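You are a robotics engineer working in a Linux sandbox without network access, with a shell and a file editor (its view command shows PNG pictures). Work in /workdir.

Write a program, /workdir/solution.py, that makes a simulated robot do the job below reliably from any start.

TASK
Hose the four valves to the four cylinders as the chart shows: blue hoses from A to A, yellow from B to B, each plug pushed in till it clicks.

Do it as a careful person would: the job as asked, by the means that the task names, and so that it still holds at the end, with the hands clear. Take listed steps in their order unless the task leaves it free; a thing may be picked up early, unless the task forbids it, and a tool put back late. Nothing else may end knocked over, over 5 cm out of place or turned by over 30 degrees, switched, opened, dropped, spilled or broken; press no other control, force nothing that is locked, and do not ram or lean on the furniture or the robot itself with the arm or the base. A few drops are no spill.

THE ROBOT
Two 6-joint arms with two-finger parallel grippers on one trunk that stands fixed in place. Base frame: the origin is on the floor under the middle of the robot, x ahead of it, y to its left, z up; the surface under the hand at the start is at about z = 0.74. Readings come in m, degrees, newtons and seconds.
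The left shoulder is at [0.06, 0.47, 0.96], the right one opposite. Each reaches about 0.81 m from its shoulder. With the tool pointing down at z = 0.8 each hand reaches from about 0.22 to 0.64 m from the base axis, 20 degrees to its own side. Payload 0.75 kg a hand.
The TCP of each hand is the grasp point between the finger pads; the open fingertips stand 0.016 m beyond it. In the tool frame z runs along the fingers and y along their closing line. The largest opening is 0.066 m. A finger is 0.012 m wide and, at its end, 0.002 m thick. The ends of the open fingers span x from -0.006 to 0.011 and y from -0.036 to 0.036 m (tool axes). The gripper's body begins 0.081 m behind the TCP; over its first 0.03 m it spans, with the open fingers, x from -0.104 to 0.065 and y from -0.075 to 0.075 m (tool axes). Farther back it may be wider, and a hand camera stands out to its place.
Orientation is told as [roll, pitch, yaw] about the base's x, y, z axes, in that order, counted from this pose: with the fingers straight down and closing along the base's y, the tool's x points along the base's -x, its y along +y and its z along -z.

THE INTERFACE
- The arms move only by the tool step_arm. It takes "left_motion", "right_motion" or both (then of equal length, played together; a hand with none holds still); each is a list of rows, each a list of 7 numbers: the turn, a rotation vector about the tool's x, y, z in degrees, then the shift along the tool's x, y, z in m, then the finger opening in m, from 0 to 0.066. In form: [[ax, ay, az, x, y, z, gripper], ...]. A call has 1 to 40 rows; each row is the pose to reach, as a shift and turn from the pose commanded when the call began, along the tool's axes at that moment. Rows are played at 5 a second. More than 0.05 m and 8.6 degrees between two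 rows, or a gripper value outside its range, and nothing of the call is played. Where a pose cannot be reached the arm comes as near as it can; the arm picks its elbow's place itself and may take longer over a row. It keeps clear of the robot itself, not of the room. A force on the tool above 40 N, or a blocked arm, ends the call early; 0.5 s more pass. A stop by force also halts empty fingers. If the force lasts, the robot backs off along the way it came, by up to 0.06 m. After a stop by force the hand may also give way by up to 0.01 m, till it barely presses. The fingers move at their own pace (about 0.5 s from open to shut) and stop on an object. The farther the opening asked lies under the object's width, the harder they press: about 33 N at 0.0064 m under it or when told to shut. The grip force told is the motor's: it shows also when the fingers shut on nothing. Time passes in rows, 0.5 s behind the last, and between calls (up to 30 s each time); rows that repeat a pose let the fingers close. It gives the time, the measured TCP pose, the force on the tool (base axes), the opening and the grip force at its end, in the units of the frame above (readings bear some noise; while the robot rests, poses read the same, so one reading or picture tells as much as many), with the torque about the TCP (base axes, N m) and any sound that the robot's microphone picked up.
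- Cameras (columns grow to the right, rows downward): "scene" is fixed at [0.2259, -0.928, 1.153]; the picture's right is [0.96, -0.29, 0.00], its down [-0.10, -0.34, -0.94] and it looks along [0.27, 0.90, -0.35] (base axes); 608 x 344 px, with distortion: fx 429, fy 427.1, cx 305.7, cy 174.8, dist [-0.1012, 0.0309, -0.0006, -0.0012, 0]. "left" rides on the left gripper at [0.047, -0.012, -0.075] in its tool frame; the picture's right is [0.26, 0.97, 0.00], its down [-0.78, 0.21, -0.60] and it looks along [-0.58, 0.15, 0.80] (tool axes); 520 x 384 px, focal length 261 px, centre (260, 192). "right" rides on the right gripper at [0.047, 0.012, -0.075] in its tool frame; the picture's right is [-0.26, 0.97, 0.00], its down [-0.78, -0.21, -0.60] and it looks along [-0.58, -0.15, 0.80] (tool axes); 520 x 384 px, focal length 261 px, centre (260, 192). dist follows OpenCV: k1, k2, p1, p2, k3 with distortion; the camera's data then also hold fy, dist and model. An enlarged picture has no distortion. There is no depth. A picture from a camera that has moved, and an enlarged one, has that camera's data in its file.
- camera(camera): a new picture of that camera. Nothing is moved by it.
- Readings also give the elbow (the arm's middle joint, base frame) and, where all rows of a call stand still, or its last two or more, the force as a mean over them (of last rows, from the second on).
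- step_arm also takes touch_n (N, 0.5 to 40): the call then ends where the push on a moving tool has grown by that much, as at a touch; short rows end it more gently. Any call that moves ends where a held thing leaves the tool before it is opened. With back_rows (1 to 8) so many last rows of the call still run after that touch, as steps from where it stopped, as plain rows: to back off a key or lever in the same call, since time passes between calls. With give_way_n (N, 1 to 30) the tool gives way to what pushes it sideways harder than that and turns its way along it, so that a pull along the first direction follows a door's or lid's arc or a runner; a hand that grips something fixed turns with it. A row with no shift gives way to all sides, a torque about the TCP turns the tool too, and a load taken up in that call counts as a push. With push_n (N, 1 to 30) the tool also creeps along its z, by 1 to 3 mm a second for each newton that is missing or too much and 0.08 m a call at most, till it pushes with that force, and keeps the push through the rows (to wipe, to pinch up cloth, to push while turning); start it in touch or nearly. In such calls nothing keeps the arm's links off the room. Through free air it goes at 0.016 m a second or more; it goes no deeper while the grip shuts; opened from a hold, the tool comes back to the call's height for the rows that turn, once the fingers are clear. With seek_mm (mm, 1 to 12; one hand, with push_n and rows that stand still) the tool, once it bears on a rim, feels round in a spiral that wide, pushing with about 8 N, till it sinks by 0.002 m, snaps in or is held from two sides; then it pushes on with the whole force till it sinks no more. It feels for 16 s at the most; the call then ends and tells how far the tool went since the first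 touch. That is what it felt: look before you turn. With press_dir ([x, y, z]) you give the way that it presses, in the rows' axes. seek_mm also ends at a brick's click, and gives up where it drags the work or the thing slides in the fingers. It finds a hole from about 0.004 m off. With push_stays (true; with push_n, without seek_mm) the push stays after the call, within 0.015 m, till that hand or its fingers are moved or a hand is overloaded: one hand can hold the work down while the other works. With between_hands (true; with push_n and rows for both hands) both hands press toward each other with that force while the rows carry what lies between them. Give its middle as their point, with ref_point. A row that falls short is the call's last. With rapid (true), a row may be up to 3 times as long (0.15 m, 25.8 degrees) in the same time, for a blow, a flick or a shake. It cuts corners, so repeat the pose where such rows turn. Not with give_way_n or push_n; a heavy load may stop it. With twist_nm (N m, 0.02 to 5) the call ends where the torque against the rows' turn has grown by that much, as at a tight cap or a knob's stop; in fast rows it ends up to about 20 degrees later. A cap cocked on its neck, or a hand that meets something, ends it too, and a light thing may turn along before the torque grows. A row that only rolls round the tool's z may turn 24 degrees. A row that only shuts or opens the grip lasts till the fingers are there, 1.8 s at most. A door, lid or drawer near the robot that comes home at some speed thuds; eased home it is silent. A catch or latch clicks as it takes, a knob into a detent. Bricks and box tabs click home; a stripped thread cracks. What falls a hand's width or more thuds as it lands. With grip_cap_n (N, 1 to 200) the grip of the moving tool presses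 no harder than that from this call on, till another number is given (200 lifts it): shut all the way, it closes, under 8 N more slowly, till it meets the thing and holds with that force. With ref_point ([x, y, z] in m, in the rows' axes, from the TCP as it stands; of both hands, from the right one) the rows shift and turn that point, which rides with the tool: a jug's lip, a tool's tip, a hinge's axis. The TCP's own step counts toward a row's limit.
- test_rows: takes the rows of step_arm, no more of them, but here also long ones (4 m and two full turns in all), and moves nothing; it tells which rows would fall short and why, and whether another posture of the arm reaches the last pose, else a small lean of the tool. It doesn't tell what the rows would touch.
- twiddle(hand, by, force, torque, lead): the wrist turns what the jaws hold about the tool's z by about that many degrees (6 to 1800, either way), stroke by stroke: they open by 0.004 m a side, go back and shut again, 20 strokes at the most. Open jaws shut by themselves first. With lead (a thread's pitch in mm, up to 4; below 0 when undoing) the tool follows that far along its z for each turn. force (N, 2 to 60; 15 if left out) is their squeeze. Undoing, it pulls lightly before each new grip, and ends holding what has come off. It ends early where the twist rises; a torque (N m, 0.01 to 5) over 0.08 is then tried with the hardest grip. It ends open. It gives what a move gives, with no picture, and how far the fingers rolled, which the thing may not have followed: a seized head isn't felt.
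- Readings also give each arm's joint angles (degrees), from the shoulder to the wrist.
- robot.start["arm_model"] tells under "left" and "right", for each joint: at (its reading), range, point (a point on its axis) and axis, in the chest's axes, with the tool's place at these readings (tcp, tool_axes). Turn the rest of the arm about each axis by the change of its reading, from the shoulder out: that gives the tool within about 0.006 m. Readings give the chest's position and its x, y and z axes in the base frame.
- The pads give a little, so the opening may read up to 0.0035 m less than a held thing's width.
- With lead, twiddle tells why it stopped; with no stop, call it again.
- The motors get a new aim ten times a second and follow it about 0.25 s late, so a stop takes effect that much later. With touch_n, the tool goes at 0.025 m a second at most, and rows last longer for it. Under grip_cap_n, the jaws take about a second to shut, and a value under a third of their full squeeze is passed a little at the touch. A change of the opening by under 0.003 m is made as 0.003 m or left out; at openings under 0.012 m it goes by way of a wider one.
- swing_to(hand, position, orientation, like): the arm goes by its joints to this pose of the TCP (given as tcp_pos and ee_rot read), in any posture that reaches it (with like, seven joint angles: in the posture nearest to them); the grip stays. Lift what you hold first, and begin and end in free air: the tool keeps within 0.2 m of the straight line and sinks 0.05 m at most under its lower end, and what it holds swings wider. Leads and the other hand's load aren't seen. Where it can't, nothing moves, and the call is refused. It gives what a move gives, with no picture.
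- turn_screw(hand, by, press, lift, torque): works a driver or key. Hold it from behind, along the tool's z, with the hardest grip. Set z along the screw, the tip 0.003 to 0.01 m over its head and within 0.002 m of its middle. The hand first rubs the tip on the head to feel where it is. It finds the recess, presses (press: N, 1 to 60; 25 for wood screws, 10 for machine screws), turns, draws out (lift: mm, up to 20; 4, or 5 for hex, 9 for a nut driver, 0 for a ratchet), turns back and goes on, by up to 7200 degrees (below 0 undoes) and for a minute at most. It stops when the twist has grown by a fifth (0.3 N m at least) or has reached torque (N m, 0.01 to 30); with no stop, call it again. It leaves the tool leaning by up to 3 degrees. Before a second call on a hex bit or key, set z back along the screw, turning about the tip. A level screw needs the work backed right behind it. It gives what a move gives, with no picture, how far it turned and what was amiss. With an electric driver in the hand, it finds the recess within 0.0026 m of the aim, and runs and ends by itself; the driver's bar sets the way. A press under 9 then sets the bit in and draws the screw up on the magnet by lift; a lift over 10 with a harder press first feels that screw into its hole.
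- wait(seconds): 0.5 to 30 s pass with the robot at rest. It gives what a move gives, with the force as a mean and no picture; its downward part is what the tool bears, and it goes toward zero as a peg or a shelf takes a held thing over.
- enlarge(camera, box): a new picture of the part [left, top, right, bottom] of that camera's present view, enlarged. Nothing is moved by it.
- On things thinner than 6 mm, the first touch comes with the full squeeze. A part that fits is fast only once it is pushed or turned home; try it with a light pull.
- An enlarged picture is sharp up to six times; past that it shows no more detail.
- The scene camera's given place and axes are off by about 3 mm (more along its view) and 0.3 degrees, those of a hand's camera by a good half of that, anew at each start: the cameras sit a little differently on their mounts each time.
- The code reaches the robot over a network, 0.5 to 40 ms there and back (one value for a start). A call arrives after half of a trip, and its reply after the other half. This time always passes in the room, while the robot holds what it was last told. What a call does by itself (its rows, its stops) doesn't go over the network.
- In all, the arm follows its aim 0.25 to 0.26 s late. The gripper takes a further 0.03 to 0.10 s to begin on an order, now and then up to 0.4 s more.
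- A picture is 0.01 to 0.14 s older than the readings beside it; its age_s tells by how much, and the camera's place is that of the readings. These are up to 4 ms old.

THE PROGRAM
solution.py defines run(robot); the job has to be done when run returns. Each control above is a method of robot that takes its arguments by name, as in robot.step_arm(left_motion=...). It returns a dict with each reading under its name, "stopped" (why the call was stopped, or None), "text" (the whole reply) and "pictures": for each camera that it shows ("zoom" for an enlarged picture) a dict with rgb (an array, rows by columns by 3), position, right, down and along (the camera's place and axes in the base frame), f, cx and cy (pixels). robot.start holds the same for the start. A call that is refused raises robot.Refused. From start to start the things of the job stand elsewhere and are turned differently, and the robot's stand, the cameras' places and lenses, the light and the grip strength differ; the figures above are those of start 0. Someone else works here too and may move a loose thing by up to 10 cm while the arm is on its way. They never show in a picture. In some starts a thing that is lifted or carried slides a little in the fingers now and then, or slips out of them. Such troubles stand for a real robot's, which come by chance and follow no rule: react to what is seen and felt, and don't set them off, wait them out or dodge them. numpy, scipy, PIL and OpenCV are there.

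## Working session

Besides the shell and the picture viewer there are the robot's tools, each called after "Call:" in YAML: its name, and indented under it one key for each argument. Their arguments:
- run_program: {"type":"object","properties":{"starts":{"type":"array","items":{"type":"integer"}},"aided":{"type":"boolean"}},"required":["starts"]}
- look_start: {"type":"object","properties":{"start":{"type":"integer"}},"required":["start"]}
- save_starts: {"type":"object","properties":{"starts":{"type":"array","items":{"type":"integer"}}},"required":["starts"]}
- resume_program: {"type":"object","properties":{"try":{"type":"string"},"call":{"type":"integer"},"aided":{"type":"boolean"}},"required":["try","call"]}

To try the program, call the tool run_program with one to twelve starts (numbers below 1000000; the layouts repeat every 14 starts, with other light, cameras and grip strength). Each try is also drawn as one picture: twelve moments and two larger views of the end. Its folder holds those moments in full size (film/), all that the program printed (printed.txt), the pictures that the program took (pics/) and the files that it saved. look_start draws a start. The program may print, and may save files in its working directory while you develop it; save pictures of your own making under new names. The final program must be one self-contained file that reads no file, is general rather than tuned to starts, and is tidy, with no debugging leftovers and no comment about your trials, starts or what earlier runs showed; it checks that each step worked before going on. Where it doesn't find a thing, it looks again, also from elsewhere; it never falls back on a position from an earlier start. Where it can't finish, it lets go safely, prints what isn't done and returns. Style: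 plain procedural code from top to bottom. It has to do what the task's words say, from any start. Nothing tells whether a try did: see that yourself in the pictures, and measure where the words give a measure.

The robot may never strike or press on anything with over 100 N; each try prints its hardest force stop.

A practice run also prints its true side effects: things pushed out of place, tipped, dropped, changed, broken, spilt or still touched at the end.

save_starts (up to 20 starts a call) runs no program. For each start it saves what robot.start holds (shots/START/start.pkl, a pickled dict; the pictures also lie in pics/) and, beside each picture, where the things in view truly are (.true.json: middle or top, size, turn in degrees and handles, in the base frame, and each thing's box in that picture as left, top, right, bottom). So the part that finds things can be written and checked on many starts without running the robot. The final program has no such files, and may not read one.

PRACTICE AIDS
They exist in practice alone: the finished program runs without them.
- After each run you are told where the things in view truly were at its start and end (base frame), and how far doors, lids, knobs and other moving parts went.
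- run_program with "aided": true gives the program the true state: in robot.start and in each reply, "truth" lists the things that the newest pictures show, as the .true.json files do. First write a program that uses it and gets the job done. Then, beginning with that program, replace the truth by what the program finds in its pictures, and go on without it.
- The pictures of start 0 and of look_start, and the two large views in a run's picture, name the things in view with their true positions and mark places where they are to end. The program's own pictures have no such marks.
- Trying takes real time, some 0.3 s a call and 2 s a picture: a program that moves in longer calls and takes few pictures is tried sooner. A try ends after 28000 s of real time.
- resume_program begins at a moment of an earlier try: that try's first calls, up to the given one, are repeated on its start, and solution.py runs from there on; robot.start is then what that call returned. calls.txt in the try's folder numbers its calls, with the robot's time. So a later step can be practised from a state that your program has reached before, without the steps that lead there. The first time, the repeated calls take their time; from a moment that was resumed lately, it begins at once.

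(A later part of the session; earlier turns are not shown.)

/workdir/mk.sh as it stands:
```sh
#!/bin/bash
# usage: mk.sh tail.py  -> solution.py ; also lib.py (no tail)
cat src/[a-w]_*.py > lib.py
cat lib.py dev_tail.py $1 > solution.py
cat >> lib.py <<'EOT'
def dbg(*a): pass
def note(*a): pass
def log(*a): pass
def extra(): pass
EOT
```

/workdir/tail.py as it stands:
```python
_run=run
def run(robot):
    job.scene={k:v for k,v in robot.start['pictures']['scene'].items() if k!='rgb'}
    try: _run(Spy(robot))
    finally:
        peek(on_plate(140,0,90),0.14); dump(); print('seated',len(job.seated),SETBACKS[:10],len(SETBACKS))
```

```bash
cd /workdir && cut -c1-170 runs/046_start131/dev.log | grep -v "upright\|  off\|  plug" | tail -32; python3 ld.py 4 0.6 046_start131:held
```

```text
215 338.4 plan cost 10
215 338.4 HOSE (('left', ('cylinder', 0, 'A'), 48), ('right', ('valve', 1, 'A'), 48))
219 348.5 pick left (1, 48, 20, 16) 0.74 0.66 [ 1.  -0.8 -0.6] [-0.255  -0.9668 -0.0174]
221 351.6 at plug [ 1.5 -0.4  3.2]
222 353.0 closed left 0.011 ('slant 52', array([-3. ,  0. , -0.9]))
226 365.4 held left 0.86 [-0.3 -0.4  3.4] [-2.8 -0.2  3.3] 0.011
231 367.9 hangs [-0.  6.  4.] [-3. -0.]
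236 373.7 closed right 0.0112 ('slant 48', array([0.3, 0. , 0.9]))
237 373.7 held right 0.93 [ 0.1 -0.2 -0.2] [-0.3 -0.1  0.3] 0.0112
238 380.3 plug_in left ('cylinder', 0, 'A') 0.7338531526611403 -10 ('slant 48', array([-5.5, -0.4,  1.3]))
242 388.1 held left 0.83 [-0.2 -0.5 -0.4] [-0.8 -0.7  0.9] 0.011
242 388.1 STIR ('cylinder', 0, 'A') 0.022 -2 18
245 396.9   unmoved 0.7 0.64
245 396.9 held left 0.64 [-0.2  0.  -0.1] [ 0.   0.2 -0. ] 0.011
245 396.9 hole 1.0 [ 0.2 -0.2  0.2]
248 401.2 try 0 [-1.7  0.1  2.9] [ 0.7  0.1 -1.6] [ 0.3  0.1 -5.3] [-2.  2. 11.]
249 402.4 push 14 [ 1.   0.1 -7.3] [-6.  6. 21.] [-0.  -0.1 -0.1  0.   0.1 -0.3] 
250 403.5 push 20 [  0.2   0.  -12. ] [-3.  3. 21.] [ 0.   0.4 -0.2 -0.2  0.  -0. ] snap
252 404.9 held left 0.44 [-3.3  1.2  3.6] [ 0.2 -0.2 -0.3] 0.011
252 404.9 SEAT ('cylinder', 0, 'A') snap [ 0.2 -0.2  9.8] False
255 411.6 plug_in right ('valve', 1, 'A') 0.9968126804904073 20 ('slant 47', array([ 0.6, -0.2,  0.8]))
259 418.7 held right 0.89 [-0.1  0.2  0.5] [-0.8  0.1  0.8] 0.0112
259 418.7 STIR ('valve', 1, 'A') 0.022 -3 18
262 427.1   unmoved 0.75 0.72
262 427.1 held right 0.72 [-0.   0.2 -0. ] [ 0.  -0.1 -0. ] 0.011
262 427.1 hole 0.89 [0.4 0.1 0.5]
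265 431.3 try 0 [0.  0.2 4.8] [ 0.9  0.5 -0.2] [ 1.  -0.4 -4.9] [ 1.  1. 10.]
266 432.5 push 14 [ 1.2 -0.3 -7.2] [-6. -4. 18.] [-0.  -0.1 -0.1 -0.3  0.1  0.1] 
267 433.6 push 20 [  1.2  -0.5 -11.4] [-5. -5. 21.] [-0.1  0.3 -0.1 -0.4 -0.3  0.2] snap
269 435.0 held right 0.65 [ 0.2 -0.1 -0.4] [-2.2 -0.1  2.1] 0.011
269 435.0 SEAT ('valve', 1, 'A') snap [ 0.6  0.1 10.6] True
```

View /workdir/m.png

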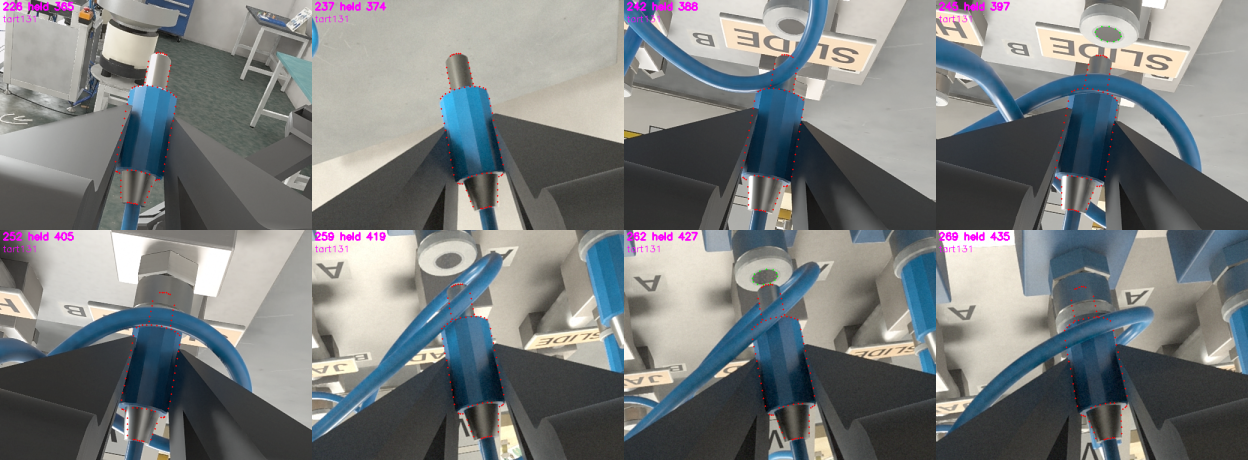

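```bash
cd /workdir && rm -rf src_046 && cp -r src src_046 && ./mk.sh tail.py && ./mkfinal.sh
```

```text
long 859 behind, ahead = (sample(found, strip_along(picture, centre, 
undefined []
unused ['run', '__init__']
1857 lines
```

Call:
run_program:
  starts: [138,139,140,141,142,143,144,145,146,147,148,149]

```text
start 138: the program ran to its end; ended at 774 s after 489 calls; force stops 0; side effects: none; picture: runs/047_start138/film.png
truly, at the start (base frame, m): blue air hose middle [0.305, 0.241, 0.74]; blue hose plug middle [0.336, 0.143, 0.746], turned -148.0 degrees; blue hose plug middle [0.374, 0.166, 0.746], turned -149.0 degrees; blue air hose middle [0.421, 0.237, 0.743]; blue hose plug middle [0.419, 0.135, 0.746], turned 18.0 degrees; blue hose plug middle [0.462, 0.144, 0.746], turned 26.0 degrees; blue air hose middle [0.523, 0.257, 0.743]; blue hose plug middle [0.53, 0.156, 0.746], turned 23.0 degrees; blue hose plug middle [0.572, 0.168, 0.746], turned 30.0 degrees; blue air hose middle [0.653, 0.206, 0.743]; blue hose plug middle [0.645, 0.104, 0.746], turned 14.0 degrees; blue hose plug middle [0.688, 0.11, 0.746], turned 22.0 degrees; yellow air hose middle [0.367, -0.4, 0.743]; yellow hose plug middle [0.339, -0.302, 0.746], turned 7.0 degrees; yellow hose plug middle [0.383, -0.3, 0.746], turned -179.0 degrees; yellow air hose middle [0.496, -0.414, 0.744]
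truly, at the end (base frame, m): blue air hose middle [0.495, 0.005, 0.842]; blue hose plug middle [0.448, -0.076, 0.805], turned 128.0 degrees; blue hose plug middle [0.522, 0.02, 0.806], turned 46.0 degrees; blue air hose middle [0.504, -0.11, 0.858]; blue hose plug middle [0.448, -0.172, 0.805], turned 121.0 degrees; blue hose plug middle [0.522, -0.14, 0.806], turned 28.0 degrees; blue air hose middle [0.52, -0.146, 0.838]; blue hose plug middle [0.448, -0.124, 0.805], turned 125.0 degrees; blue hose plug middle [0.522, -0.22, 0.806], turned 54.0 degrees; blue air hose middle [0.491, -0.074, 0.82]; blue hose plug middle [0.522, -0.06, 0.806], turned 130.0 degrees; blue hose plug middle [0.448, -0.028, 0.805], turned 1.0 degrees; yellow air hose middle [0.513, -0.061, 0.845]; yellow hose plug middle [0.6, -0.06, 0.806], turned 69.0 degrees; yellow hose plug middle [0.402, -0.028, 0.805], turned 84.0 degrees; yellow air hose middle [0.516, -0.172, 0.846]
Done: all eight hoses are plugged in as the chart shows.
seated 16 [] 0

start 139: the program ran to its end; ended at 766 s after 481 calls; force stops 0; side effects: none; picture: runs/047_start139/film.png
truly, at the start (base frame, m): blue air hose middle [0.292, 0.245, 0.743]; blue hose plug middle [0.282, 0.143, 0.746], turned 11.0 degrees; blue hose plug middle [0.326, 0.148, 0.746], turned 45.0 degrees; blue air hose middle [0.36, 0.281, 0.743]; blue hose plug middle [0.387, 0.183, 0.746], turned 35.0 degrees; blue hose plug middle [0.426, 0.203, 0.746], turned 75.0 degrees; blue air hose middle [0.472, 0.277, 0.743]; blue hose plug middle [0.469, 0.175, 0.746], turned 17.0 degrees; blue hose plug middle [0.512, 0.183, 0.746], turned 25.0 degrees; blue air hose middle [0.614, 0.278, 0.743]; blue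 hose plug middle [0.566, 0.188, 0.746], turned -9.0 degrees; blue hose plug middle [0.609, 0.176, 0.746], turned -1.0 degrees; yellow air hose middle [0.315, -0.348, 0.743]; yellow hose plug middle [0.297, -0.247, 0.746], turned 2.0 degrees; yellow hose plug middle [0.341, -0.249, 0.746], turned 175.0 degrees; yellow air hose middle [0.402, -0.361, 0.743]
truly, at the end (base frame, m): blue air hose middle [0.452, -0.106, 0.805]; blue hose plug middle [0.472, -0.09, 0.806], turned 141.0 degrees; blue hose plug middle [0.398, -0.122, 0.805], turned 83.0 degrees; blue air hose middle [0.476, -0.098, 0.833]; blue hose plug middle [0.398, -0.074, 0.805], turned 124.0 degrees; blue hose plug middle [0.472, -0.17, 0.806], turned 48.0 degrees; blue air hose middle [0.442, -0.019, 0.813]; blue hose plug middle [0.472, -0.01, 0.806], turned 111.0 degrees; blue hose plug middle [0.398, 0.022, 0.805], turned 42.0 degrees; blue air hose middle [0.471, 0.013, 0.823]; blue hose plug middle [0.472, 0.07, 0.806], turned 164.0 degrees; blue hose plug middle [0.398, -0.026, 0.805], turned 30.0 degrees; yellow air hose middle [0.447, -0.032, 0.856]; yellow hose plug middle [0.352, 0.022, 0.805], turned 32.0 degrees; yellow hose plug middle [0.55, -0.01, 0.806], turned 136.0 degrees; yellow air hose middle [0.467, -0.12, 0.844]
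Done: all eight hoses are plugged in as the chart shows.
seated 16 [] 0

start 140: the program ran to its end; ended at 800 s after 492 calls; force stops 0; side effects: none; picture: runs/047_start140/film.png
truly, at the start (base frame, m): blue air hose middle [0.386, 0.311, 0.743]; blue hose plug middle [0.362, 0.212, 0.746], turned 5.0 degrees; blue hose plug middle [0.406, 0.211, 0.746], turned 13.0 degrees; blue air hose middle [0.473, 0.282, 0.743]; blue hose plug middle [0.441, 0.186, 0.746], turned 0.0 degrees; blue hose plug middle [0.484, 0.181, 0.746], turned 8.0 degrees; blue air hose middle [0.578, 0.277, 0.744]; blue hose plug middle [0.536, 0.183, 0.746], turned 169.0 degrees; blue hose plug middle [0.577, 0.176, 0.746], turned 167.0 degrees; blue air hose middle [0.631, 0.24, 0.744]; blue hose plug middle [0.62, 0.135, 0.746], turned 4.0 degrees; blue hose plug middle [0.66, 0.147, 0.746], turned 0.0 degrees; yellow air hose middle [0.381, -0.386, 0.743]; yellow hose plug middle [0.357, -0.287, 0.746], turned 5.0 degrees; yellow hose plug middle [0.401, -0.286, 0.746], turned 178.0 degrees; yellow air hose middle [0.478, -0.365, 0.743]
truly, at the end (base frame, m): blue air hose middle [0.468, -0.069, 0.822]; blue hose plug middle [0.522, -0.09, 0.806], turned 90.0 degrees; blue hose plug middle [0.448, -0.122, 0.805], turned 126.0 degrees; blue air hose middle [0.516, -0.098, 0.829]; blue hose plug middle [0.448, -0.074, 0.805], turned 126.0 degrees; blue hose plug middle [0.522, -0.17, 0.806], turned 83.0 degrees; blue air hose middle [0.513, 0.03, 0.861]; blue hose plug middle [0.522, -0.01, 0.806], turned 149.0 degrees; blue hose plug middle [0.448, 0.022, 0.805], turned 45.0 degrees; blue air hose middle [0.495, 0.01, 0.866]; blue hose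 plug middle [0.448, -0.026, 0.805], turned 33.0 degrees; blue hose plug middle [0.522, 0.07, 0.806], turned 135.0 degrees; yellow air hose middle [0.519, -0.111, 0.836]; yellow hose plug middle [0.6, -0.09, 0.806], turned 50.0 degrees; yellow hose plug middle [0.402, -0.122, 0.805], turned 142.0 degrees; yellow air hose middle [0.515, -0.013, 0.834]
Done: all eight hoses are plugged in as the chart shows.
seated 16 [] 0

start 141: the program ran to its end; ended at 975 s after 609 calls; force stops 0; side effects: none; picture: runs/047_start141/film.png
truly, at the start (base frame, m): blue air hose middle [0.262, 0.3, 0.743]; blue air hose middle [0.372, 0.301, 0.745]; blue hose plug middle [0.346, 0.204, 0.746], turned 174.0 degrees; blue hose plug middle [0.382, 0.2, 0.746], turned 177.0 degrees; blue air hose middle [0.43, 0.268, 0.744]; blue hose plug middle [0.432, 0.171, 0.746], turned 16.0 degrees; blue hose plug middle [0.468, 0.172, 0.746], turned 13.0 degrees; blue air hose middle [0.525, 0.277, 0.743]; blue hose plug middle [0.545, 0.176, 0.746], turned 24.0 degrees; blue hose plug middle [0.584, 0.196, 0.746], turned 25.0 degrees; yellow air hose middle [0.269, -0.368, 0.743]; yellow hose plug middle [0.304, -0.272, 0.746], turned 170.0 degrees; yellow air hose middle [0.348, -0.391, 0.743]; yellow hose plug middle [0.338, -0.289, 0.746], turned -3.0 degrees; yellow hose plug middle [0.382, -0.294, 0.746], turned 170.0 degrees; yellow air hose middle [0.437, -0.356, 0.743]
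truly, at the end (base frame, m): blue air hose middle [0.398, 0.026, 0.872]; blue hose plug middle [0.348, -0.026, 0.805], turned 41.0 degrees; blue hose plug middle [0.422, 0.07, 0.806], turned 106.0 degrees; blue air hose middle [0.406, -0.109, 0.81]; blue hose plug middle [0.422, -0.09, 0.806], turned 122.0 degrees; blue hose plug middle [0.348, -0.122, 0.806], turned 100.0 degrees; blue air hose middle [0.375, -0.139, 0.807]; blue hose plug middle [0.422, -0.17, 0.806], turned -54.0 degrees; blue hose plug middle [0.348, -0.074, 0.805], turned -169.0 degrees; blue air hose middle [0.389, -0.005, 0.804]; blue hose plug middle [0.422, -0.01, 0.806], turned 101.0 degrees; blue hose plug middle [0.348, 0.022, 0.805], turned 52.0 degrees; yellow air hose middle [0.421, -0.088, 0.839]; yellow hose plug middle [0.302, -0.074, 0.805], turned 139.0 degrees; yellow hose plug middle [0.5, -0.17, 0.806], turned 62.0 degrees; yellow air hose middle [0.424, 0.01, 0.843]
Setback: the plug keeps out of the fingers.
Done: all eight hoses are plugged in as the chart shows.
seated 16 [(244, 'the plug keeps out of the fi')] 1

start 142: the program ran to its end; ended at 773 s after 484 calls; force stops 0; side effects: none; picture: runs/047_start142/film.png
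truly, at the start (base frame, m): blue air hose middle [0.359, 0.317, 0.743]; blue hose plug middle [0.315, 0.225, 0.746], turned -6.0 degrees; blue hose plug middle [0.358, 0.215, 0.746], turned 1.0 degrees; blue air hose middle [0.433, 0.326, 0.743]; blue hose plug middle [0.401, 0.229, 0.746], turned 1.0 degrees; blue hose plug middle [0.445, 0.225, 0.746], turned 8.0 degrees; blue air hose middle [0.518, 0.315, 0.743]; blue hose plug middle [0.48, 0.221, 0.746], turned -3.0 degrees; blue hose plug middle [0.524, 0.214, 0.746], turned 5.0 degrees; blue air hose middle [0.621, 0.317, 0.743]; blue hose plug middle [0.583, 0.222, 0.746], turned -3.0 degrees; blue hose plug middle [0.626, 0.215, 0.746], turned 5.0 degrees; yellow air hose middle [0.346, -0.345, 0.743]; yellow hose plug middle [0.313, -0.249, 0.746], turned 10.0 degrees; yellow hose plug middle [0.357, -0.244, 0.746], turned -176.0 degrees; yellow air hose middle [0.425, -0.332, 0.743]
truly, at the end (base frame, m): blue air hose middle [0.444, -0.086, 0.815]; blue hose plug middle [0.472, -0.04, 0.806], turned 111.0 degrees; blue hose plug middle [0.398, -0.072, 0.805], turned 89.0 degrees; blue air hose middle [0.451, 0.1, 0.835]; blue hose plug middle [0.472, 0.04, 0.807], turned 155.0 degrees; blue hose plug middle [0.398, 0.072, 0.805], turned 104.0 degrees; blue air hose middle [0.469, -0.052, 0.824]; blue hose plug middle [0.398, -0.024, 0.805], turned 101.0 degrees; blue hose plug middle [0.472, -0.12, 0.806], turned 36.0 degrees; blue air hose middle [0.466, 0.053, 0.829]; blue hose plug middle [0.472, 0.12, 0.806], turned 113.0 degrees; blue hose plug middle [0.398, 0.024, 0.805], turned 43.0 degrees; yellow air hose middle [0.457, -0.022, 0.831]; yellow hose plug middle [0.352, -0.072, 0.805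], turned 121.0 degrees; yellow hose plug middle [0.55, -0.04, 0.806], turned 69.0 degrees; yellow air hose middle [0.466, 0.037, 0.831]
Done: all eight hoses are plugged in as the chart shows.
seated 16 [] 0

start 143: the program ran to its end; ended at 856 s after 510 calls; force stops 0; side effects: none; picture: runs/047_start143/film.png
truly, at the start (base frame, m): blue air hose middle [0.31, 0.26, 0.744]; blue hose plug middle [0.327, 0.159, 0.746], turned -159.0 degrees; blue hose plug middle [0.374, 0.179, 0.747], turned -77.0 degrees; blue air hose middle [0.376, 0.206, 0.744]; blue hose plug middle [0.349, 0.1, 0.746], turned 175.0 degrees; blue hose plug middle [0.393, 0.113, 0.746], turned -5.0 degrees; blue air hose middle [0.436, 0.227, 0.744]; blue hose plug middle [0.459, 0.137, 0.747], turned 4.0 degrees; blue hose plug middle [0.501, 0.139, 0.746], turned 28.0 degrees; blue air hose middle [0.594, 0.244, 0.743]; blue hose plug middle [0.584, 0.142, 0.746], turned 14.0 degrees; blue hose plug middle [0.628, 0.148, 0.746], turned 22.0 degrees; yellow air hose middle [0.268, -0.458, 0.743]; yellow hose plug middle [0.281, -0.353, 0.746], turned -18.0 degrees; yellow hose plug middle [0.321, -0.375, 0.747], turned -18.0 degrees; yellow air hose middle [0.348, -0.405, 0.744]
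truly, at the end (base frame, m): blue air hose middle [0.466, -0.03, 0.815]; blue hose plug middle [0.472, 0.02, 0.806], turned 177.0 degrees; blue hose plug middle [0.398, -0.076, 0.805], turned 27.0 degrees; blue air hose middle [0.467, -0.143, 0.823]; blue hose plug middle [0.398, -0.172, 0.805], turned 110.0 degrees; blue hose plug middle [0.472, -0.14, 0.806], turned 80.0 degrees; blue air hose middle [0.467, -0.16, 0.821]; blue hose plug middle [0.398, -0.124, 0.805], turned 161.0 degrees; blue hose plug middle [0.472, -0.22, 0.806], turned 29.0 degrees; blue air hose middle [0.414, -0.012, 0.816]; blue hose plug middle [0.398, -0.028, 0.805], turned 85.0 degrees; blue hose plug middle [0.472, -0.06, 0.806], turned 168.0 degrees; yellow air hose middle [0.464, -0.124, 0.838]; yellow hose plug middle [0.55, -0.14, 0.806], turned -132.0 degrees; yellow hose plug middle [0.352, -0.172, 0.805], turned -51.0 degrees; yellow air hose middle [0.464, -0.062, 0.831]
Setback: the plug isn't where it was.
Setback: the plug isn't where it was.
Setback: the plug isn't where it was.
Done: all eight hoses are plugged in as the chart shows.
seated 16 [(365, "the plug isn't where it was"), (381, "the plug isn't where it was"), (396, "the plug isn't where it was")] 3

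start 144: the program ran to its end; ended at 789 s after 483 calls; force stops 0; side effects: none; picture: runs/047_start144/film.png
truly, at the start (base frame, m): blue air hose middle [0.256, 0.253, 0.743]; blue hose plug middle [0.265, 0.152, 0.746], turned 24.0 degrees; blue hose plug middle [0.307, 0.165, 0.746], turned 31.0 degrees; blue air hose middle [0.359, 0.231, 0.743]; blue hose plug middle [0.342, 0.13, 0.746], turned 10.0 degrees; blue hose plug middle [0.386, 0.132, 0.746], turned 18.0 degrees; blue air hose middle [0.441, 0.239, 0.743]; blue hose plug middle [0.42, 0.139, 0.746], turned 7.0 degrees; blue hose plug middle [0.464, 0.14, 0.746], turned 15.0 degrees; blue air hose middle [0.619, 0.188, 0.743]; blue hose plug middle [0.578, 0.094, 0.746], turned -5.0 degrees; blue hose plug middle [0.621, 0.086, 0.746], turned 3.0 degrees; yellow air hose middle [0.319, -0.477, 0.743]; yellow hose plug middle [0.319, -0.375, 0.746], turned -10.0 degrees; yellow hose plug middle [0.365, -0.384, 0.746], turned 162.0 degrees; yellow air hose middle [0.376, -0.413, 0.744]
truly, at the end (base frame, m): blue air hose middle [0.362, -0.009, 0.818]; blue hose plug middle [0.348, -0.028, 0.805], turned 102.0 degrees; blue hose plug middle [0.422, -0.06, 0.806], turned 159.0 degrees; blue air hose middle [0.392, -0.105, 0.843]; blue hose plug middle [0.348, -0.172, 0.805], turned 126.0 degrees; blue hose plug middle [0.422, -0.14, 0.806], turned 73.0 degrees; blue air hose middle [0.414, -0.149, 0.829]; blue hose plug middle [0.348, -0.124, 0.805], turned 117.0 degrees; blue hose plug middle [0.422, -0.22, 0.806], turned 76.0 degrees; blue air hose middle [0.425, -0.049, 0.835]; blue hose plug middle [0.422, 0.02, 0.806], turned 125.0 degrees; blue hose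 plug middle [0.348, -0.076, 0.805], turned 37.0 degrees; yellow air hose middle [0.42, -0.163, 0.835]; yellow hose plug middle [0.5, -0.14, 0.806], turned 63.0 degrees; yellow hose plug middle [0.302, -0.172, 0.805], turned 113.0 degrees; yellow air hose middle [0.413, -0.169, 0.84]
Done: all eight hoses are plugged in as the chart shows.
seated 16 [] 0

start 145: the program ran to its end; ended at 851 s after 543 calls; force stops 0; side effects: none; picture: runs/047_start145/film.png
truly, at the start (base frame, m): blue air hose middle [0.41, 0.31, 0.743]; blue hose plug middle [0.343, 0.233, 0.746], turned -20.0 degrees; blue hose plug middle [0.382, 0.212, 0.746], turned -18.0 degrees; blue air hose middle [0.491, 0.363, 0.745]; blue hose plug middle [0.444, 0.262, 0.746], turned 164.0 degrees; blue hose plug middle [0.489, 0.274, 0.746], turned 159.0 degrees; blue air hose middle [0.555, 0.33, 0.744]; blue hose plug middle [0.536, 0.237, 0.746], turned 4.0 degrees; blue hose plug middle [0.58, 0.224, 0.746], turned 4.0 degrees; blue air hose middle [0.705, 0.319, 0.743]; blue hose plug middle [0.658, 0.229, 0.746], turned -9.0 degrees; blue hose plug middle [0.7, 0.217, 0.746], turned -1.0 degrees; yellow air hose middle [0.401, -0.337, 0.744]; yellow hose plug middle [0.342, -0.249, 0.746], turned 23.0 degrees; yellow hose plug middle [0.384, -0.242, 0.746], turned 24.0 degrees; yellow air hose middle [0.458, -0.308, 0.745]
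truly, at the end (base frame, m): blue air hose middle [0.482, -0.013, 0.824]; blue hose plug middle [0.448, -0.072, 0.805], turned 147.0 degrees; blue hose plug middle [0.522, -0.04, 0.806], turned 76.0 degrees; blue air hose middle [0.492, -0.074, 0.816]; blue hose plug middle [0.448, -0.024, 0.805], turned 83.0 degrees; blue hose plug middle [0.522, -0.12, 0.806], turned 118.0 degrees; blue air hose middle [0.473, 0.034, 0.824]; blue hose plug middle [0.522, 0.04, 0.806], turned 107.0 degrees; blue hose plug middle [0.448, 0.072, 0.805], turned 87.0 degrees; blue air hose middle [0.52, 0.069, 0.823]; blue hose plug middle [0.522, 0.12, 0.806], turned -173.0 degrees; blue hose plug middle [0.448, 0.024, 0.805], turned 0.0 degrees; yellow air hose middle [0.509, 0.099, 0.866]; yellow hose plug middle [0.6, 0.04, 0.806], turned 136.0 degrees; yellow hose plug middle [0.402, 0.072, 0.805], turned 45.0 degrees; yellow air hose middle [0.503, 0.067, 0.85]
Done: all eight hoses are plugged in as the chart shows.
seated 16 [] 0

start 146: the program ran to its end; ended at 818 s after 498 calls; force stops 0; side effects: none; picture: runs/047_start146/film.png
truly, at the start (base frame, m): blue air hose middle [0.288, 0.324, 0.743]; blue hose plug middle [0.284, 0.222, 0.746], turned 25.0 degrees; blue hose plug middle [0.327, 0.23, 0.746], turned 24.0 degrees; blue air hose middle [0.45, 0.349, 0.744]; blue hose plug middle [0.389, 0.286, 0.746], turned 162.0 degrees; blue hose plug middle [0.434, 0.231, 0.746], turned 166.0 degrees; blue air hose middle [0.474, 0.344, 0.744]; blue hose plug middle [0.485, 0.242, 0.747], turned -29.0 degrees; blue hose plug middle [0.526, 0.258, 0.746], turned 18.0 degrees; blue air hose middle [0.651, 0.317, 0.743]; blue hose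 plug middle [0.624, 0.219, 0.746], turned 3.0 degrees; blue hose plug middle [0.668, 0.216, 0.746], turned 11.0 degrees; yellow air hose middle [0.382, -0.393, 0.744]; yellow hose plug middle [0.36, -0.291, 0.746], turned -1.0 degrees; yellow hose plug middle [0.398, -0.297, 0.747], turned -59.0 degrees; yellow air hose middle [0.402, -0.313, 0.743]
truly, at the end (base frame, m): blue air hose middle [0.458, 0.092, 0.82]; blue hose plug middle [0.398, 0.072, 0.805], turned 155.0 degrees; blue hose plug middle [0.472, 0.04, 0.806], turned 90.0 degrees; blue air hose middle [0.453, -0.055, 0.805]; blue hose plug middle [0.472, -0.04, 0.806], turned 137.0 degrees; blue hose plug middle [0.398, -0.072, 0.805], turned 89.0 degrees; blue air hose middle [0.472, 0.071, 0.83]; blue hose plug middle [0.472, 0.12, 0.806], turned 163.0 degrees; blue hose plug middle [0.398, 0.024, 0.805], turned 43.0 degrees; blue air hose middle [0.476, -0.046, 0.831]; blue hose plug middle [0.398, -0.024, 0.805], turned 174.0 degrees; blue hose plug middle [0.472, -0.12, 0.806], turned 57.0 degrees; yellow air hose middle [0.46, -0.071, 0.833]; yellow hose plug middle [0.55, -0.12, 0.806], turned 61.0 degrees; yellow hose plug middle [0.352, -0.024, 0.805], turned 133.0 degrees; yellow air hose middle [0.445, 0.027, 0.837]
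Done: all eight hoses are plugged in as the chart shows.
seated 16 [] 0

start 147: the program ran to its end; ended at 788 s after 499 calls; force stops 0; side effects: none; picture: runs/047_start147/film.png
truly, at the start (base frame, m): blue air hose middle [0.239, 0.26, 0.743]; blue hose plug middle [0.235, 0.158, 0.746], turned 16.0 degrees; blue hose plug middle [0.278, 0.166, 0.746], turned 24.0 degrees; blue air hose middle [0.392, 0.31, 0.745]; blue hose plug middle [0.351, 0.214, 0.746], turned 169.0 degrees; blue hose plug middle [0.396, 0.212, 0.746], turned 166.0 degrees; blue air hose middle [0.457, 0.279, 0.744]; blue hose plug middle [0.439, 0.185, 0.746], turned 4.0 degrees; blue hose plug middle [0.482, 0.175, 0.746], turned 2.0 degrees; blue air hose middle [0.556, 0.262, 0.743]; blue hose plug middle [0.538, 0.162, 0.746], turned 9.0 degrees; blue hose plug middle [0.582, 0.164, 0.746], turned 17.0 degrees; yellow air hose middle [0.295, -0.376, 0.744]; yellow hose plug middle [0.266, -0.272, 0.746], turned 6.0 degrees; yellow hose plug middle [0.313, -0.281, 0.746], turned 5.0 degrees; yellow air hose middle [0.344, -0.363, 0.744]
truly, at the end (base frame, m): blue air hose middle [0.37, -0.063, 0.84]; blue hose plug middle [0.348, -0.122, 0.805], turned 46.0 degrees; blue hose plug middle [0.422, -0.09, 0.806], turned 144.0 degrees; blue air hose middle [0.409, 0.003, 0.818]; blue hose plug middle [0.348, 0.022, 0.805], turned 75.0 degrees; blue hose plug middle [0.422, -0.01, 0.806], turned 47.0 degrees; blue air hose middle [0.416, -0.094, 0.829]; blue hose plug middle [0.348, -0.074, 0.805], turned 144.0 degrees; blue hose plug middle [0.422, -0.17, 0.806], turned 79.0 degrees; blue air hose middle [0.416, -0.001, 0.827]; blue hose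 plug middle [0.422, 0.07, 0.806], turned 125.0 degrees; blue hose plug middle [0.348, -0.026, 0.805], turned 38.0 degrees; yellow air hose middle [0.413, -0.113, 0.836]; yellow hose plug middle [0.5, -0.17, 0.806], turned 66.0 degrees; yellow hose plug middle [0.302, -0.074, 0.805], turned 159.0 degrees; yellow air hose middle [0.416, 0.04, 0.834]
Done: all eight hoses are plugged in as the chart shows.
seated 16 [] 0

start 148: the program ran to its end; ended at 766 s after 484 calls; force stops 0; side effects: none; picture: runs/047_start148/film.png
truly, at the start (base frame, m): blue air hose middle [0.348, 0.274, 0.743]; blue hose plug middle [0.294, 0.188, 0.746], turned -13.0 degrees; blue hose plug middle [0.336, 0.173, 0.746], turned -5.0 degrees; blue air hose middle [0.433, 0.291, 0.743]; blue hose plug middle [0.396, 0.194, 0.746], turned 0.0 degrees; blue hose plug middle [0.439, 0.192, 0.746], turned -11.0 degrees; blue air hose middle [0.496, 0.287, 0.744]; blue hose plug middle [0.476, 0.196, 0.746], turned 2.0 degrees; blue hose plug middle [0.522, 0.18, 0.746], turned 7.0 degrees; blue air hose middle [0.573, 0.263, 0.743]; blue hose plug middle [0.591, 0.163, 0.746], turned 27.0 degrees; blue hose plug middle [0.631, 0.18, 0.746], turned 36.0 degrees; yellow air hose middle [0.328, -0.411, 0.743]; yellow hose plug middle [0.297, -0.313, 0.746], turned 10.0 degrees; yellow hose plug middle [0.341, -0.309, 0.746], turned -177.0 degrees; yellow air hose middle [0.408, -0.387, 0.743]
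truly, at the end (base frame, m): blue air hose middle [0.445, -0.135, 0.816]; blue hose plug middle [0.472, -0.09, 0.806], turned 111.0 degrees; blue hose plug middle [0.398, -0.122, 0.805], turned 84.0 degrees; blue air hose middle [0.45, 0.049, 0.837]; blue hose plug middle [0.472, -0.01, 0.806], turned 157.0 degrees; blue hose plug middle [0.398, 0.022, 0.805], turned 103.0 degrees; blue air hose middle [0.475, -0.09, 0.842]; blue hose plug middle [0.398, -0.074, 0.805], turned 169.0 degrees; blue hose plug middle [0.472, -0.17, 0.806], turned 37.0 degrees; blue air hose middle [0.472, 0.007, 0.824]; blue hose plug middle [0.472, 0.07, 0.806], turned 138.0 degrees; blue hose plug middle [0.398, -0.026, 0.805], turned 37.0 degrees; yellow air hose middle [0.455, 0.028, 0.886]; yellow hose plug middle [0.55, 0.07, 0.806], turned 96.0 degrees; yellow hose plug middle [0.352, -0.026, 0.805], turned 21.0 degrees; yellow air hose middle [0.448, -0.031, 0.86]
Done: all eight hoses are plugged in as the chart shows.
seated 16 [] 0

start 149: the program ran to its end; ended at 814 s after 509 calls; force stops 0; side effects: none; picture: runs/047_start149/film.png
truly, at the start (base frame, m): blue air hose middle [0.269, 0.352, 0.743]; blue hose plug middle [0.284, 0.251, 0.746], turned 10.0 degrees; blue air hose middle [0.404, 0.407, 0.744]; blue hose plug middle [0.344, 0.323, 0.746], turned 156.0 degrees; blue hose plug middle [0.383, 0.308, 0.746], turned 160.0 degrees; blue air hose middle [0.404, 0.389, 0.747]; blue hose plug middle [0.444, 0.296, 0.747], turned 23.0 degrees; blue hose plug middle [0.475, 0.318, 0.746], turned 32.0 degrees; blue air hose middle [0.587, 0.36, 0.743]; blue hose plug middle [0.575, 0.259, 0.746], turned 12.0 degrees; blue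 hose plug middle [0.619, 0.263, 0.746], turned 20.0 degrees; yellow air hose middle [0.282, -0.288, 0.744]; yellow hose plug middle [0.232, -0.197, 0.746], turned 18.0 degrees; yellow hose plug middle [0.273, -0.19, 0.746], turned 18.0 degrees; yellow air hose middle [0.341, -0.272, 0.744]; yellow hose plug middle [0.323, -0.181, 0.746], turned 176.0 degrees
truly, at the end (base frame, m): blue air hose middle [0.399, 0.12, 0.81]; blue hose plug middle [0.348, 0.122, 0.805], turned 90.0 degrees; blue hose plug middle [0.422, 0.09, 0.806], turned 103.0 degrees; blue air hose middle [0.422, 0.118, 0.824]; blue hose plug middle [0.422, 0.17, 0.806], turned 158.0 degrees; blue hose plug middle [0.348, 0.074, 0.805], turned 55.0 degrees; blue air hose middle [0.361, -0.042, 0.83]; blue hose plug middle [0.422, -0.07, 0.806], turned 108.0 degrees; blue hose plug middle [0.348, 0.026, 0.805], turned 49.0 degrees; blue air hose middle [0.411, -0.007, 0.815]; blue hose plug middle [0.422, 0.01, 0.806], turned 165.0 degrees; blue hose plug middle [0.349, -0.022, 0.805], turned 93.0 degrees; yellow air hose middle [0.419, 0.015, 0.858]; yellow hose plug middle [0.5, -0.07, 0.806], turned 89.0 degrees; yellow hose plug middle [0.302, 0.026, 0.805], turned 24.0 degrees; yellow air hose middle [0.412, 0.094, 0.834]
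Done: all eight hoses are plugged in as the chart shows.
seated 16 [] 0
```

```bash
cd /workdir && cat st.py fin.py && python3 st.py 047 | cut -c1-200 | tail -30; for s in 138 139 140 141 142 143 144 145 146 147 148 149; do echo $s stirs $(grep -c STIR runs/047_start$s/dev.log) snaps $(grep SEAT runs/047_start$s/dev.log | grep -c snap) seats $(grep -c SEAT runs/047_start$s/dev.log) gaps $(grep -c GAP runs/047_start$s/dev.log) ill $(grep -c ILL runs/047_start$s/dev.log) maxpush $(grep " push " runs/047_start$s/dev.log | awk '{print $4}' | sort -n | tail -1); done
```

```text
import sys,glob,re
# one line per plug: port, hand, grip depth, tries, pushes (force:depth), seat height
for d in sorted(sum((glob.glob(f'runs/{a}*') for a in sys.argv[1:]),[])):
    print(d[5:]); cur=None
    for l in open(d+'/dev.log'):
        w=l.split(); k=w[2] if len(w)>2 else ''
        A=[list(map(float,x.replace(',',' ').split())) for x in re.findall(r'\[([-\d\s.,e]+)\]',l)]
        if k=='plug_in':
            if cur: print(cur)
            m=re.search(r"plug_in (\w)\w+ \('(\w)\w+', (\d), '(\w)'\) ([\d.e+-]+) (\S+) \('slant (\d+)",l); cur=f" {w[0]:>4} {m[1]} {m[2]}{m[3]}{m[4]} az{m[6]:>4} s{m[7]} d{A[0][0]:+.1f} "
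        elif k=='hole' and float(w[3])<0.7: cur+=f'H{w[3]} '
        elif k=='try': cur+=f't({A[2][0]:.1f},{A[2][2]:.1f}) '
        elif k=='push': cur+=f"{w[3]}:{A[0][2]:.1f}{'*' if 'snap' in l else ''} "
        elif k=='SEAT': cur+=f'=> {A[0][2]:.1f} | '
    if cur: print(cur)
from ld import *
ims=[]
for d in sorted(sum((glob.glob(f'runs/{a}*') for a in sys.argv[1:]),[])):
    L=load(d); e=[e for e in L.values() if e['kind']=='check'][0]; im=annotate(e)[40:360,40:480].copy(); cv2.putText(im,d[-7:],(4,20),0,0.6,(255,0,255),2); ims.append(im)
sheet(ims,4)
  141 r v0A az  80 s49 d+1.8 t(0.5,-5.5) 14:-11.0* => 11.0 | 
  177 l v2A az -35 s51 d-0.6 t(0.7,-4.7) 14:-6.4 20:-7.4 25:-10.4* => 11.1 | 
  192 r c3A az  60 s49 d+1.1 t(1.2,-4.8) 14:-7.0 20:-10.4* => 11.3 | 
  231 l c0A az -20 s50 d-0.8 t(-0.2,-5.2) 14:-9.8 20:-11.6* => 10.7 | 
  245 r v1A az  15 s45 d+6.0 t(1.3,-4.9) 14:-6.7 20:-7.3 25:-14.2* => 11.5 | 
  286 l c1B az -25 s46 d+1.3 H0.39 t(0.9,-4.5) 14:-7.0 20:-11.2* => 10.9 | 
  300 r v0B az  35 s47 d-1.0 t(0.8,-4.8) 14:-7.3 20:-11.2* => 10.7 | 
  337 l v3B az -40 s49 d+0.6 t(2.2,-0.7) t(1.2,-5.7) 14:-7.6 20:-11.8* => 11.1 | 
  355 r c2B az  70 s47 d-1.0 t(1.3,-5.5) 14:-6.6 20:-10.5* => 11.6 | 
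  392 l v2B az -35 s49 d+0.3 t(2.4,-0.3) t(1.2,-5.3) 14:-7.0 20:-12.1* => 11.8 | 
  410 r c3B az  55 s49 d-0.6 t(-0.1,-5.7) 14:-9.2 20:-11.3* => 11.1 | 
  448 l c0B az -65 s46 d+1.8 t(0.6,-5.1) 14:-7.5 20:-11.7* => 10.3 | 
  462 r v1B az  25 s48 d-0.7 t(0.2,-5.3) 14:-9.6 20:-11.1* => 10.6 | 
047_start149
   93 l v0A az -70 s49 d-0.6 t(0.8,-4.5) 14:-8.9 20:-11.2* => 10.8 | 
  107 r c1A az  80 s50 d+0.9 t(1.0,-5.6) 14:-7.7 20:-11.6* => 10.8 | 
  145 l c0A az -15 s48 d+0.2 t(1.4,-4.2) 14:-8.0 20:-10.9* => 11.3 | 
  159 r v1A az  35 s48 d+1.2 t(0.8,-5.6) 14:-7.4 20:-11.8* => 10.9 | 
  195 l c3A az -80 s48 d-0.8 t(2.7,-0.4) t(0.6,-5.8) 14:-7.3 20:-11.7* => 10.9 | 
  213 r v2A az  35 s49 d-0.0 t(0.9,-5.5) 14:-9.0 20:-12.0* => 10.2 | 
  250 l c2A az -30 s48 d+0.1 t(0.6,-5.3) 14:-7.6 20:-11.9* => 10.5 | 
  267 r v3A az  80 s48 d+2.0 t(0.1,-5.4) 14:-7.6 20:-8.8 25:-9.5 30:-11.5* => 10.8 | 
  309 l c0B az -60 s49 d+2.3 t(1.9,-0.4) t(0.7,-5.2) 14:-8.6 20:-11.2* => 10.8 | 
  327 r v1B az  25 s46 d-1.5 t(0.8,-5.5) 14:-8.0 20:-11.7* => 10.2 | 
  366 l c3B az -70 s48 d+2.5 t(0.1,-5.2) 14:-7.6 20:-11.8* => 10.4 | 
  380 r v2B az  25 s46 d-0.8 t(0.7,-5.2) 14:-7.7 20:-11.6* => 10.6 | 
  417 l c2B az -70 s50 d+2.0 t(2.5,-0.7) t(0.6,-5.8) 14:-7.8 20:-12.3* => 11.0 | 
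  435 r v3B az  85 s46 d-1.2 t(2.0,-0.7) t(1.2,-5.1) 14:-7.8 20:-11.4* => 10.8 | 
  476 l v0B az -75 s49 d+2.2 t(0.3,-4.8) 14:-10.3* => 11.4 | 
  489 r c1B az  35 s46 d-1.3 t(0.7,-4.7) 14:-7.2 20:-8.1 25:-12.4* => 10.3 | 
138 stirs 0 snaps 16 seats 16 gaps 0 ill 0 maxpush 25
139 stirs 0 snaps 16 seats 16 gaps 0 ill 0 maxpush 25
140 stirs 2 snaps 16 seats 16 gaps 0 ill 0 maxpush 25
141 stirs 0 snaps 16 seats 16 gaps 1 ill 3 maxpush 25
142 stirs 1 snaps 16 seats 16 gaps 0 ill 0 maxpush 25
143 stirs 3 snaps 16 seats 16 gaps 0 ill 0 maxpush 30
144 stirs 1 snaps 16 seats 16 gaps 0 ill 0 maxpush 25
145 stirs 1 snaps 16 seats 16 gaps 0 ill 1 maxpush 30
146 stirs 1 snaps 16 seats 16 gaps 0 ill 0 maxpush 25
147 stirs 1 snaps 16 seats 16 gaps 0 ill 0 maxpush 25
148 stirs 0 snaps 16 seats 16 gaps 0 ill 0 maxpush 25
149 stirs 1 snaps 16 seats 16 gaps 0 ill 0 maxpush 30
```

```bash
cd /workdir && python3 st.py 047_start141 047_start142 | cut -c1-150; grep -n "GAP\|ILL\|SETBACK" runs/047_start141/dev.log | cut -c1-160; python3 fin.py 047
```

```text
047_start141
   75 l c2A az -35 s48 d-0.4 t(-0.2,-5.8) 14:-11.4* => 10.5 | 
   88 r v3A az  75 s50 d+1.7 t(2.6,-0.4) t(0.7,-5.0) 14:-9.8* => 11.7 | 
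  238 l v2A az -35 s46 d-0.2 t(0.3,-5.1) 14:-7.5 20:-11.6* => 10.6 | 
  252 r c3A az  15 s49 d+2.6 t(0.1,-5.1) 14:-11.0* => 11.2 | 
  288 l c1A az -80 s46 d-0.2 t(1.0,-4.6) 14:-7.0 20:-11.0* => 11.5 | 
  302 r v0A az  35 s48 d+2.8 t(-0.1,-5.5) 14:-9.0 20:-11.7* => 10.8 | 
  341 l c0A az -75 s46 d-0.2 t(0.2,-5.3) 14:-11.3* => 11.2 | 
  354 r v1A az  20 s48 d+2.3 t(1.9,-0.6) t(2.0,-0.4) t(0.4,-5.5) 14:-10.0* => 11.2 | 
  403 l v2B az -20 s49 d+0.9 t(0.1,-5.2) 14:-6.9 20:-11.3* => 10.8 | 
  417 r c3B az  60 s46 d-0.5 t(1.5,-1.0) t(0.4,-4.6) 14:-7.1 20:-11.4* => 10.4 | 
  458 l v1B az   0 s46 d-0.2 t(0.7,-5.5) 14:-7.4 20:-11.5* => 10.5 | 
  472 r c0B az  35 s47 d-0.4 t(0.6,-5.5) 14:-7.6 20:-11.5* => 10.5 | 
  509 l v0B az -85 s49 d+1.4 t(0.1,-5.5) 14:-7.3 20:-11.3* => 10.7 | 
  523 r c1B az  70 s47 d-1.3 t(0.7,-5.4) 14:-7.6 20:-11.6* => 11.2 | 
  572 l c2B az -35 s49 d+1.0 t(1.7,-4.2) 14:-6.6 20:-7.1 25:-11.7* => 10.2 | 
  587 r v3B az  80 s46 d-0.6 t(0.7,-4.6) 14:-8.2 20:-11.2* => 10.9 | 
047_start142
   75 l c2A az -70 s46 d-0.1 t(0.4,-5.7) 14:-7.2 20:-11.6* => 10.6 | 
   89 r v3A az  75 s48 d+1.6 t(0.1,-5.1) 14:-10.5* => 10.5 | 
  125 l c1A az -25 s46 d+0.3 t(0.7,-5.3) 14:-9.8* => 11.4 | 
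  138 r v0A az  85 s49 d+2.0 t(0.3,-5.0) 14:-7.3 20:-12.0* => 10.8 | 
  175 l v2A az -80 s46 d-0.3 t(0.4,-5.5) 14:-10.4* => 11.5 | 
  188 r c3A az  15 s49 d+2.7 t(0.2,-5.1) 14:-9.8 20:-11.9* => 10.5 | 
  225 l c0A az -65 s47 d+0.0 H0.5 t(1.4,-4.6) 14:-6.2 20:-8.9 25:-10.2* => 11.6 | 
  243 r v1A az  20 s48 d+2.0 t(0.9,-5.0) 14:-6.8 20:-11.2* => 11.1 | 
  285 l v3B az -40 s48 d+1.9 t(0.2,-5.3) 14:-7.1 20:-11.3* => 10.6 | 
  299 r c2B az  70 s47 d-0.9 t(0.9,-5.3) 14:-7.6 20:-11.8* => 10.3 | 
  336 l v0B az -75 s46 d+3.0 t(0.3,-5.2) 14:-7.5 20:-10.6* => 11.4 | 
  350 r c1B az  30 s47 d-0.7 t(2.5,-0.0) t(0.2,-4.9) 14:-7.2 20:-11.4* => 11.0 | 
  391 l v2B az -35 s47 d+1.1 t(2.4,-0.1) t(0.2,-4.5) 14:-6.8 20:-7.3 25:-10.5* => 11.5 | 
  410 r c3B az  65 s47 d-0.7 t(0.7,-4.5) 14:-7.9 20:-11.8* => 10.3 | 
  451 l c0B az -60 s46 d+1.4 t(-0.6,-5.6) 14:-8.0 20:-11.8* => 10.4 | 
  465 r v1B az  20 s47 d-0.7 t(0.2,-5.3) 14:-7.4 20:-11.5* => 10.7 | 
70:134 208.7 ILL HELD ['right'] [('slant 49', array([ 6. , -0.1,  1.2]))]
93:165 244.0 SETBACK the plug keeps out of the fingers
107:188 273.1 ILL HELD ['right'] [('slant 39', array([ 8.5, -0.1, -2.9]))]
119:207 305.5 ILL HELD ['right'] [('slant 37', array([ 8. , -0.4, -3.2]))]
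139:237 382.5 GAP 34
```

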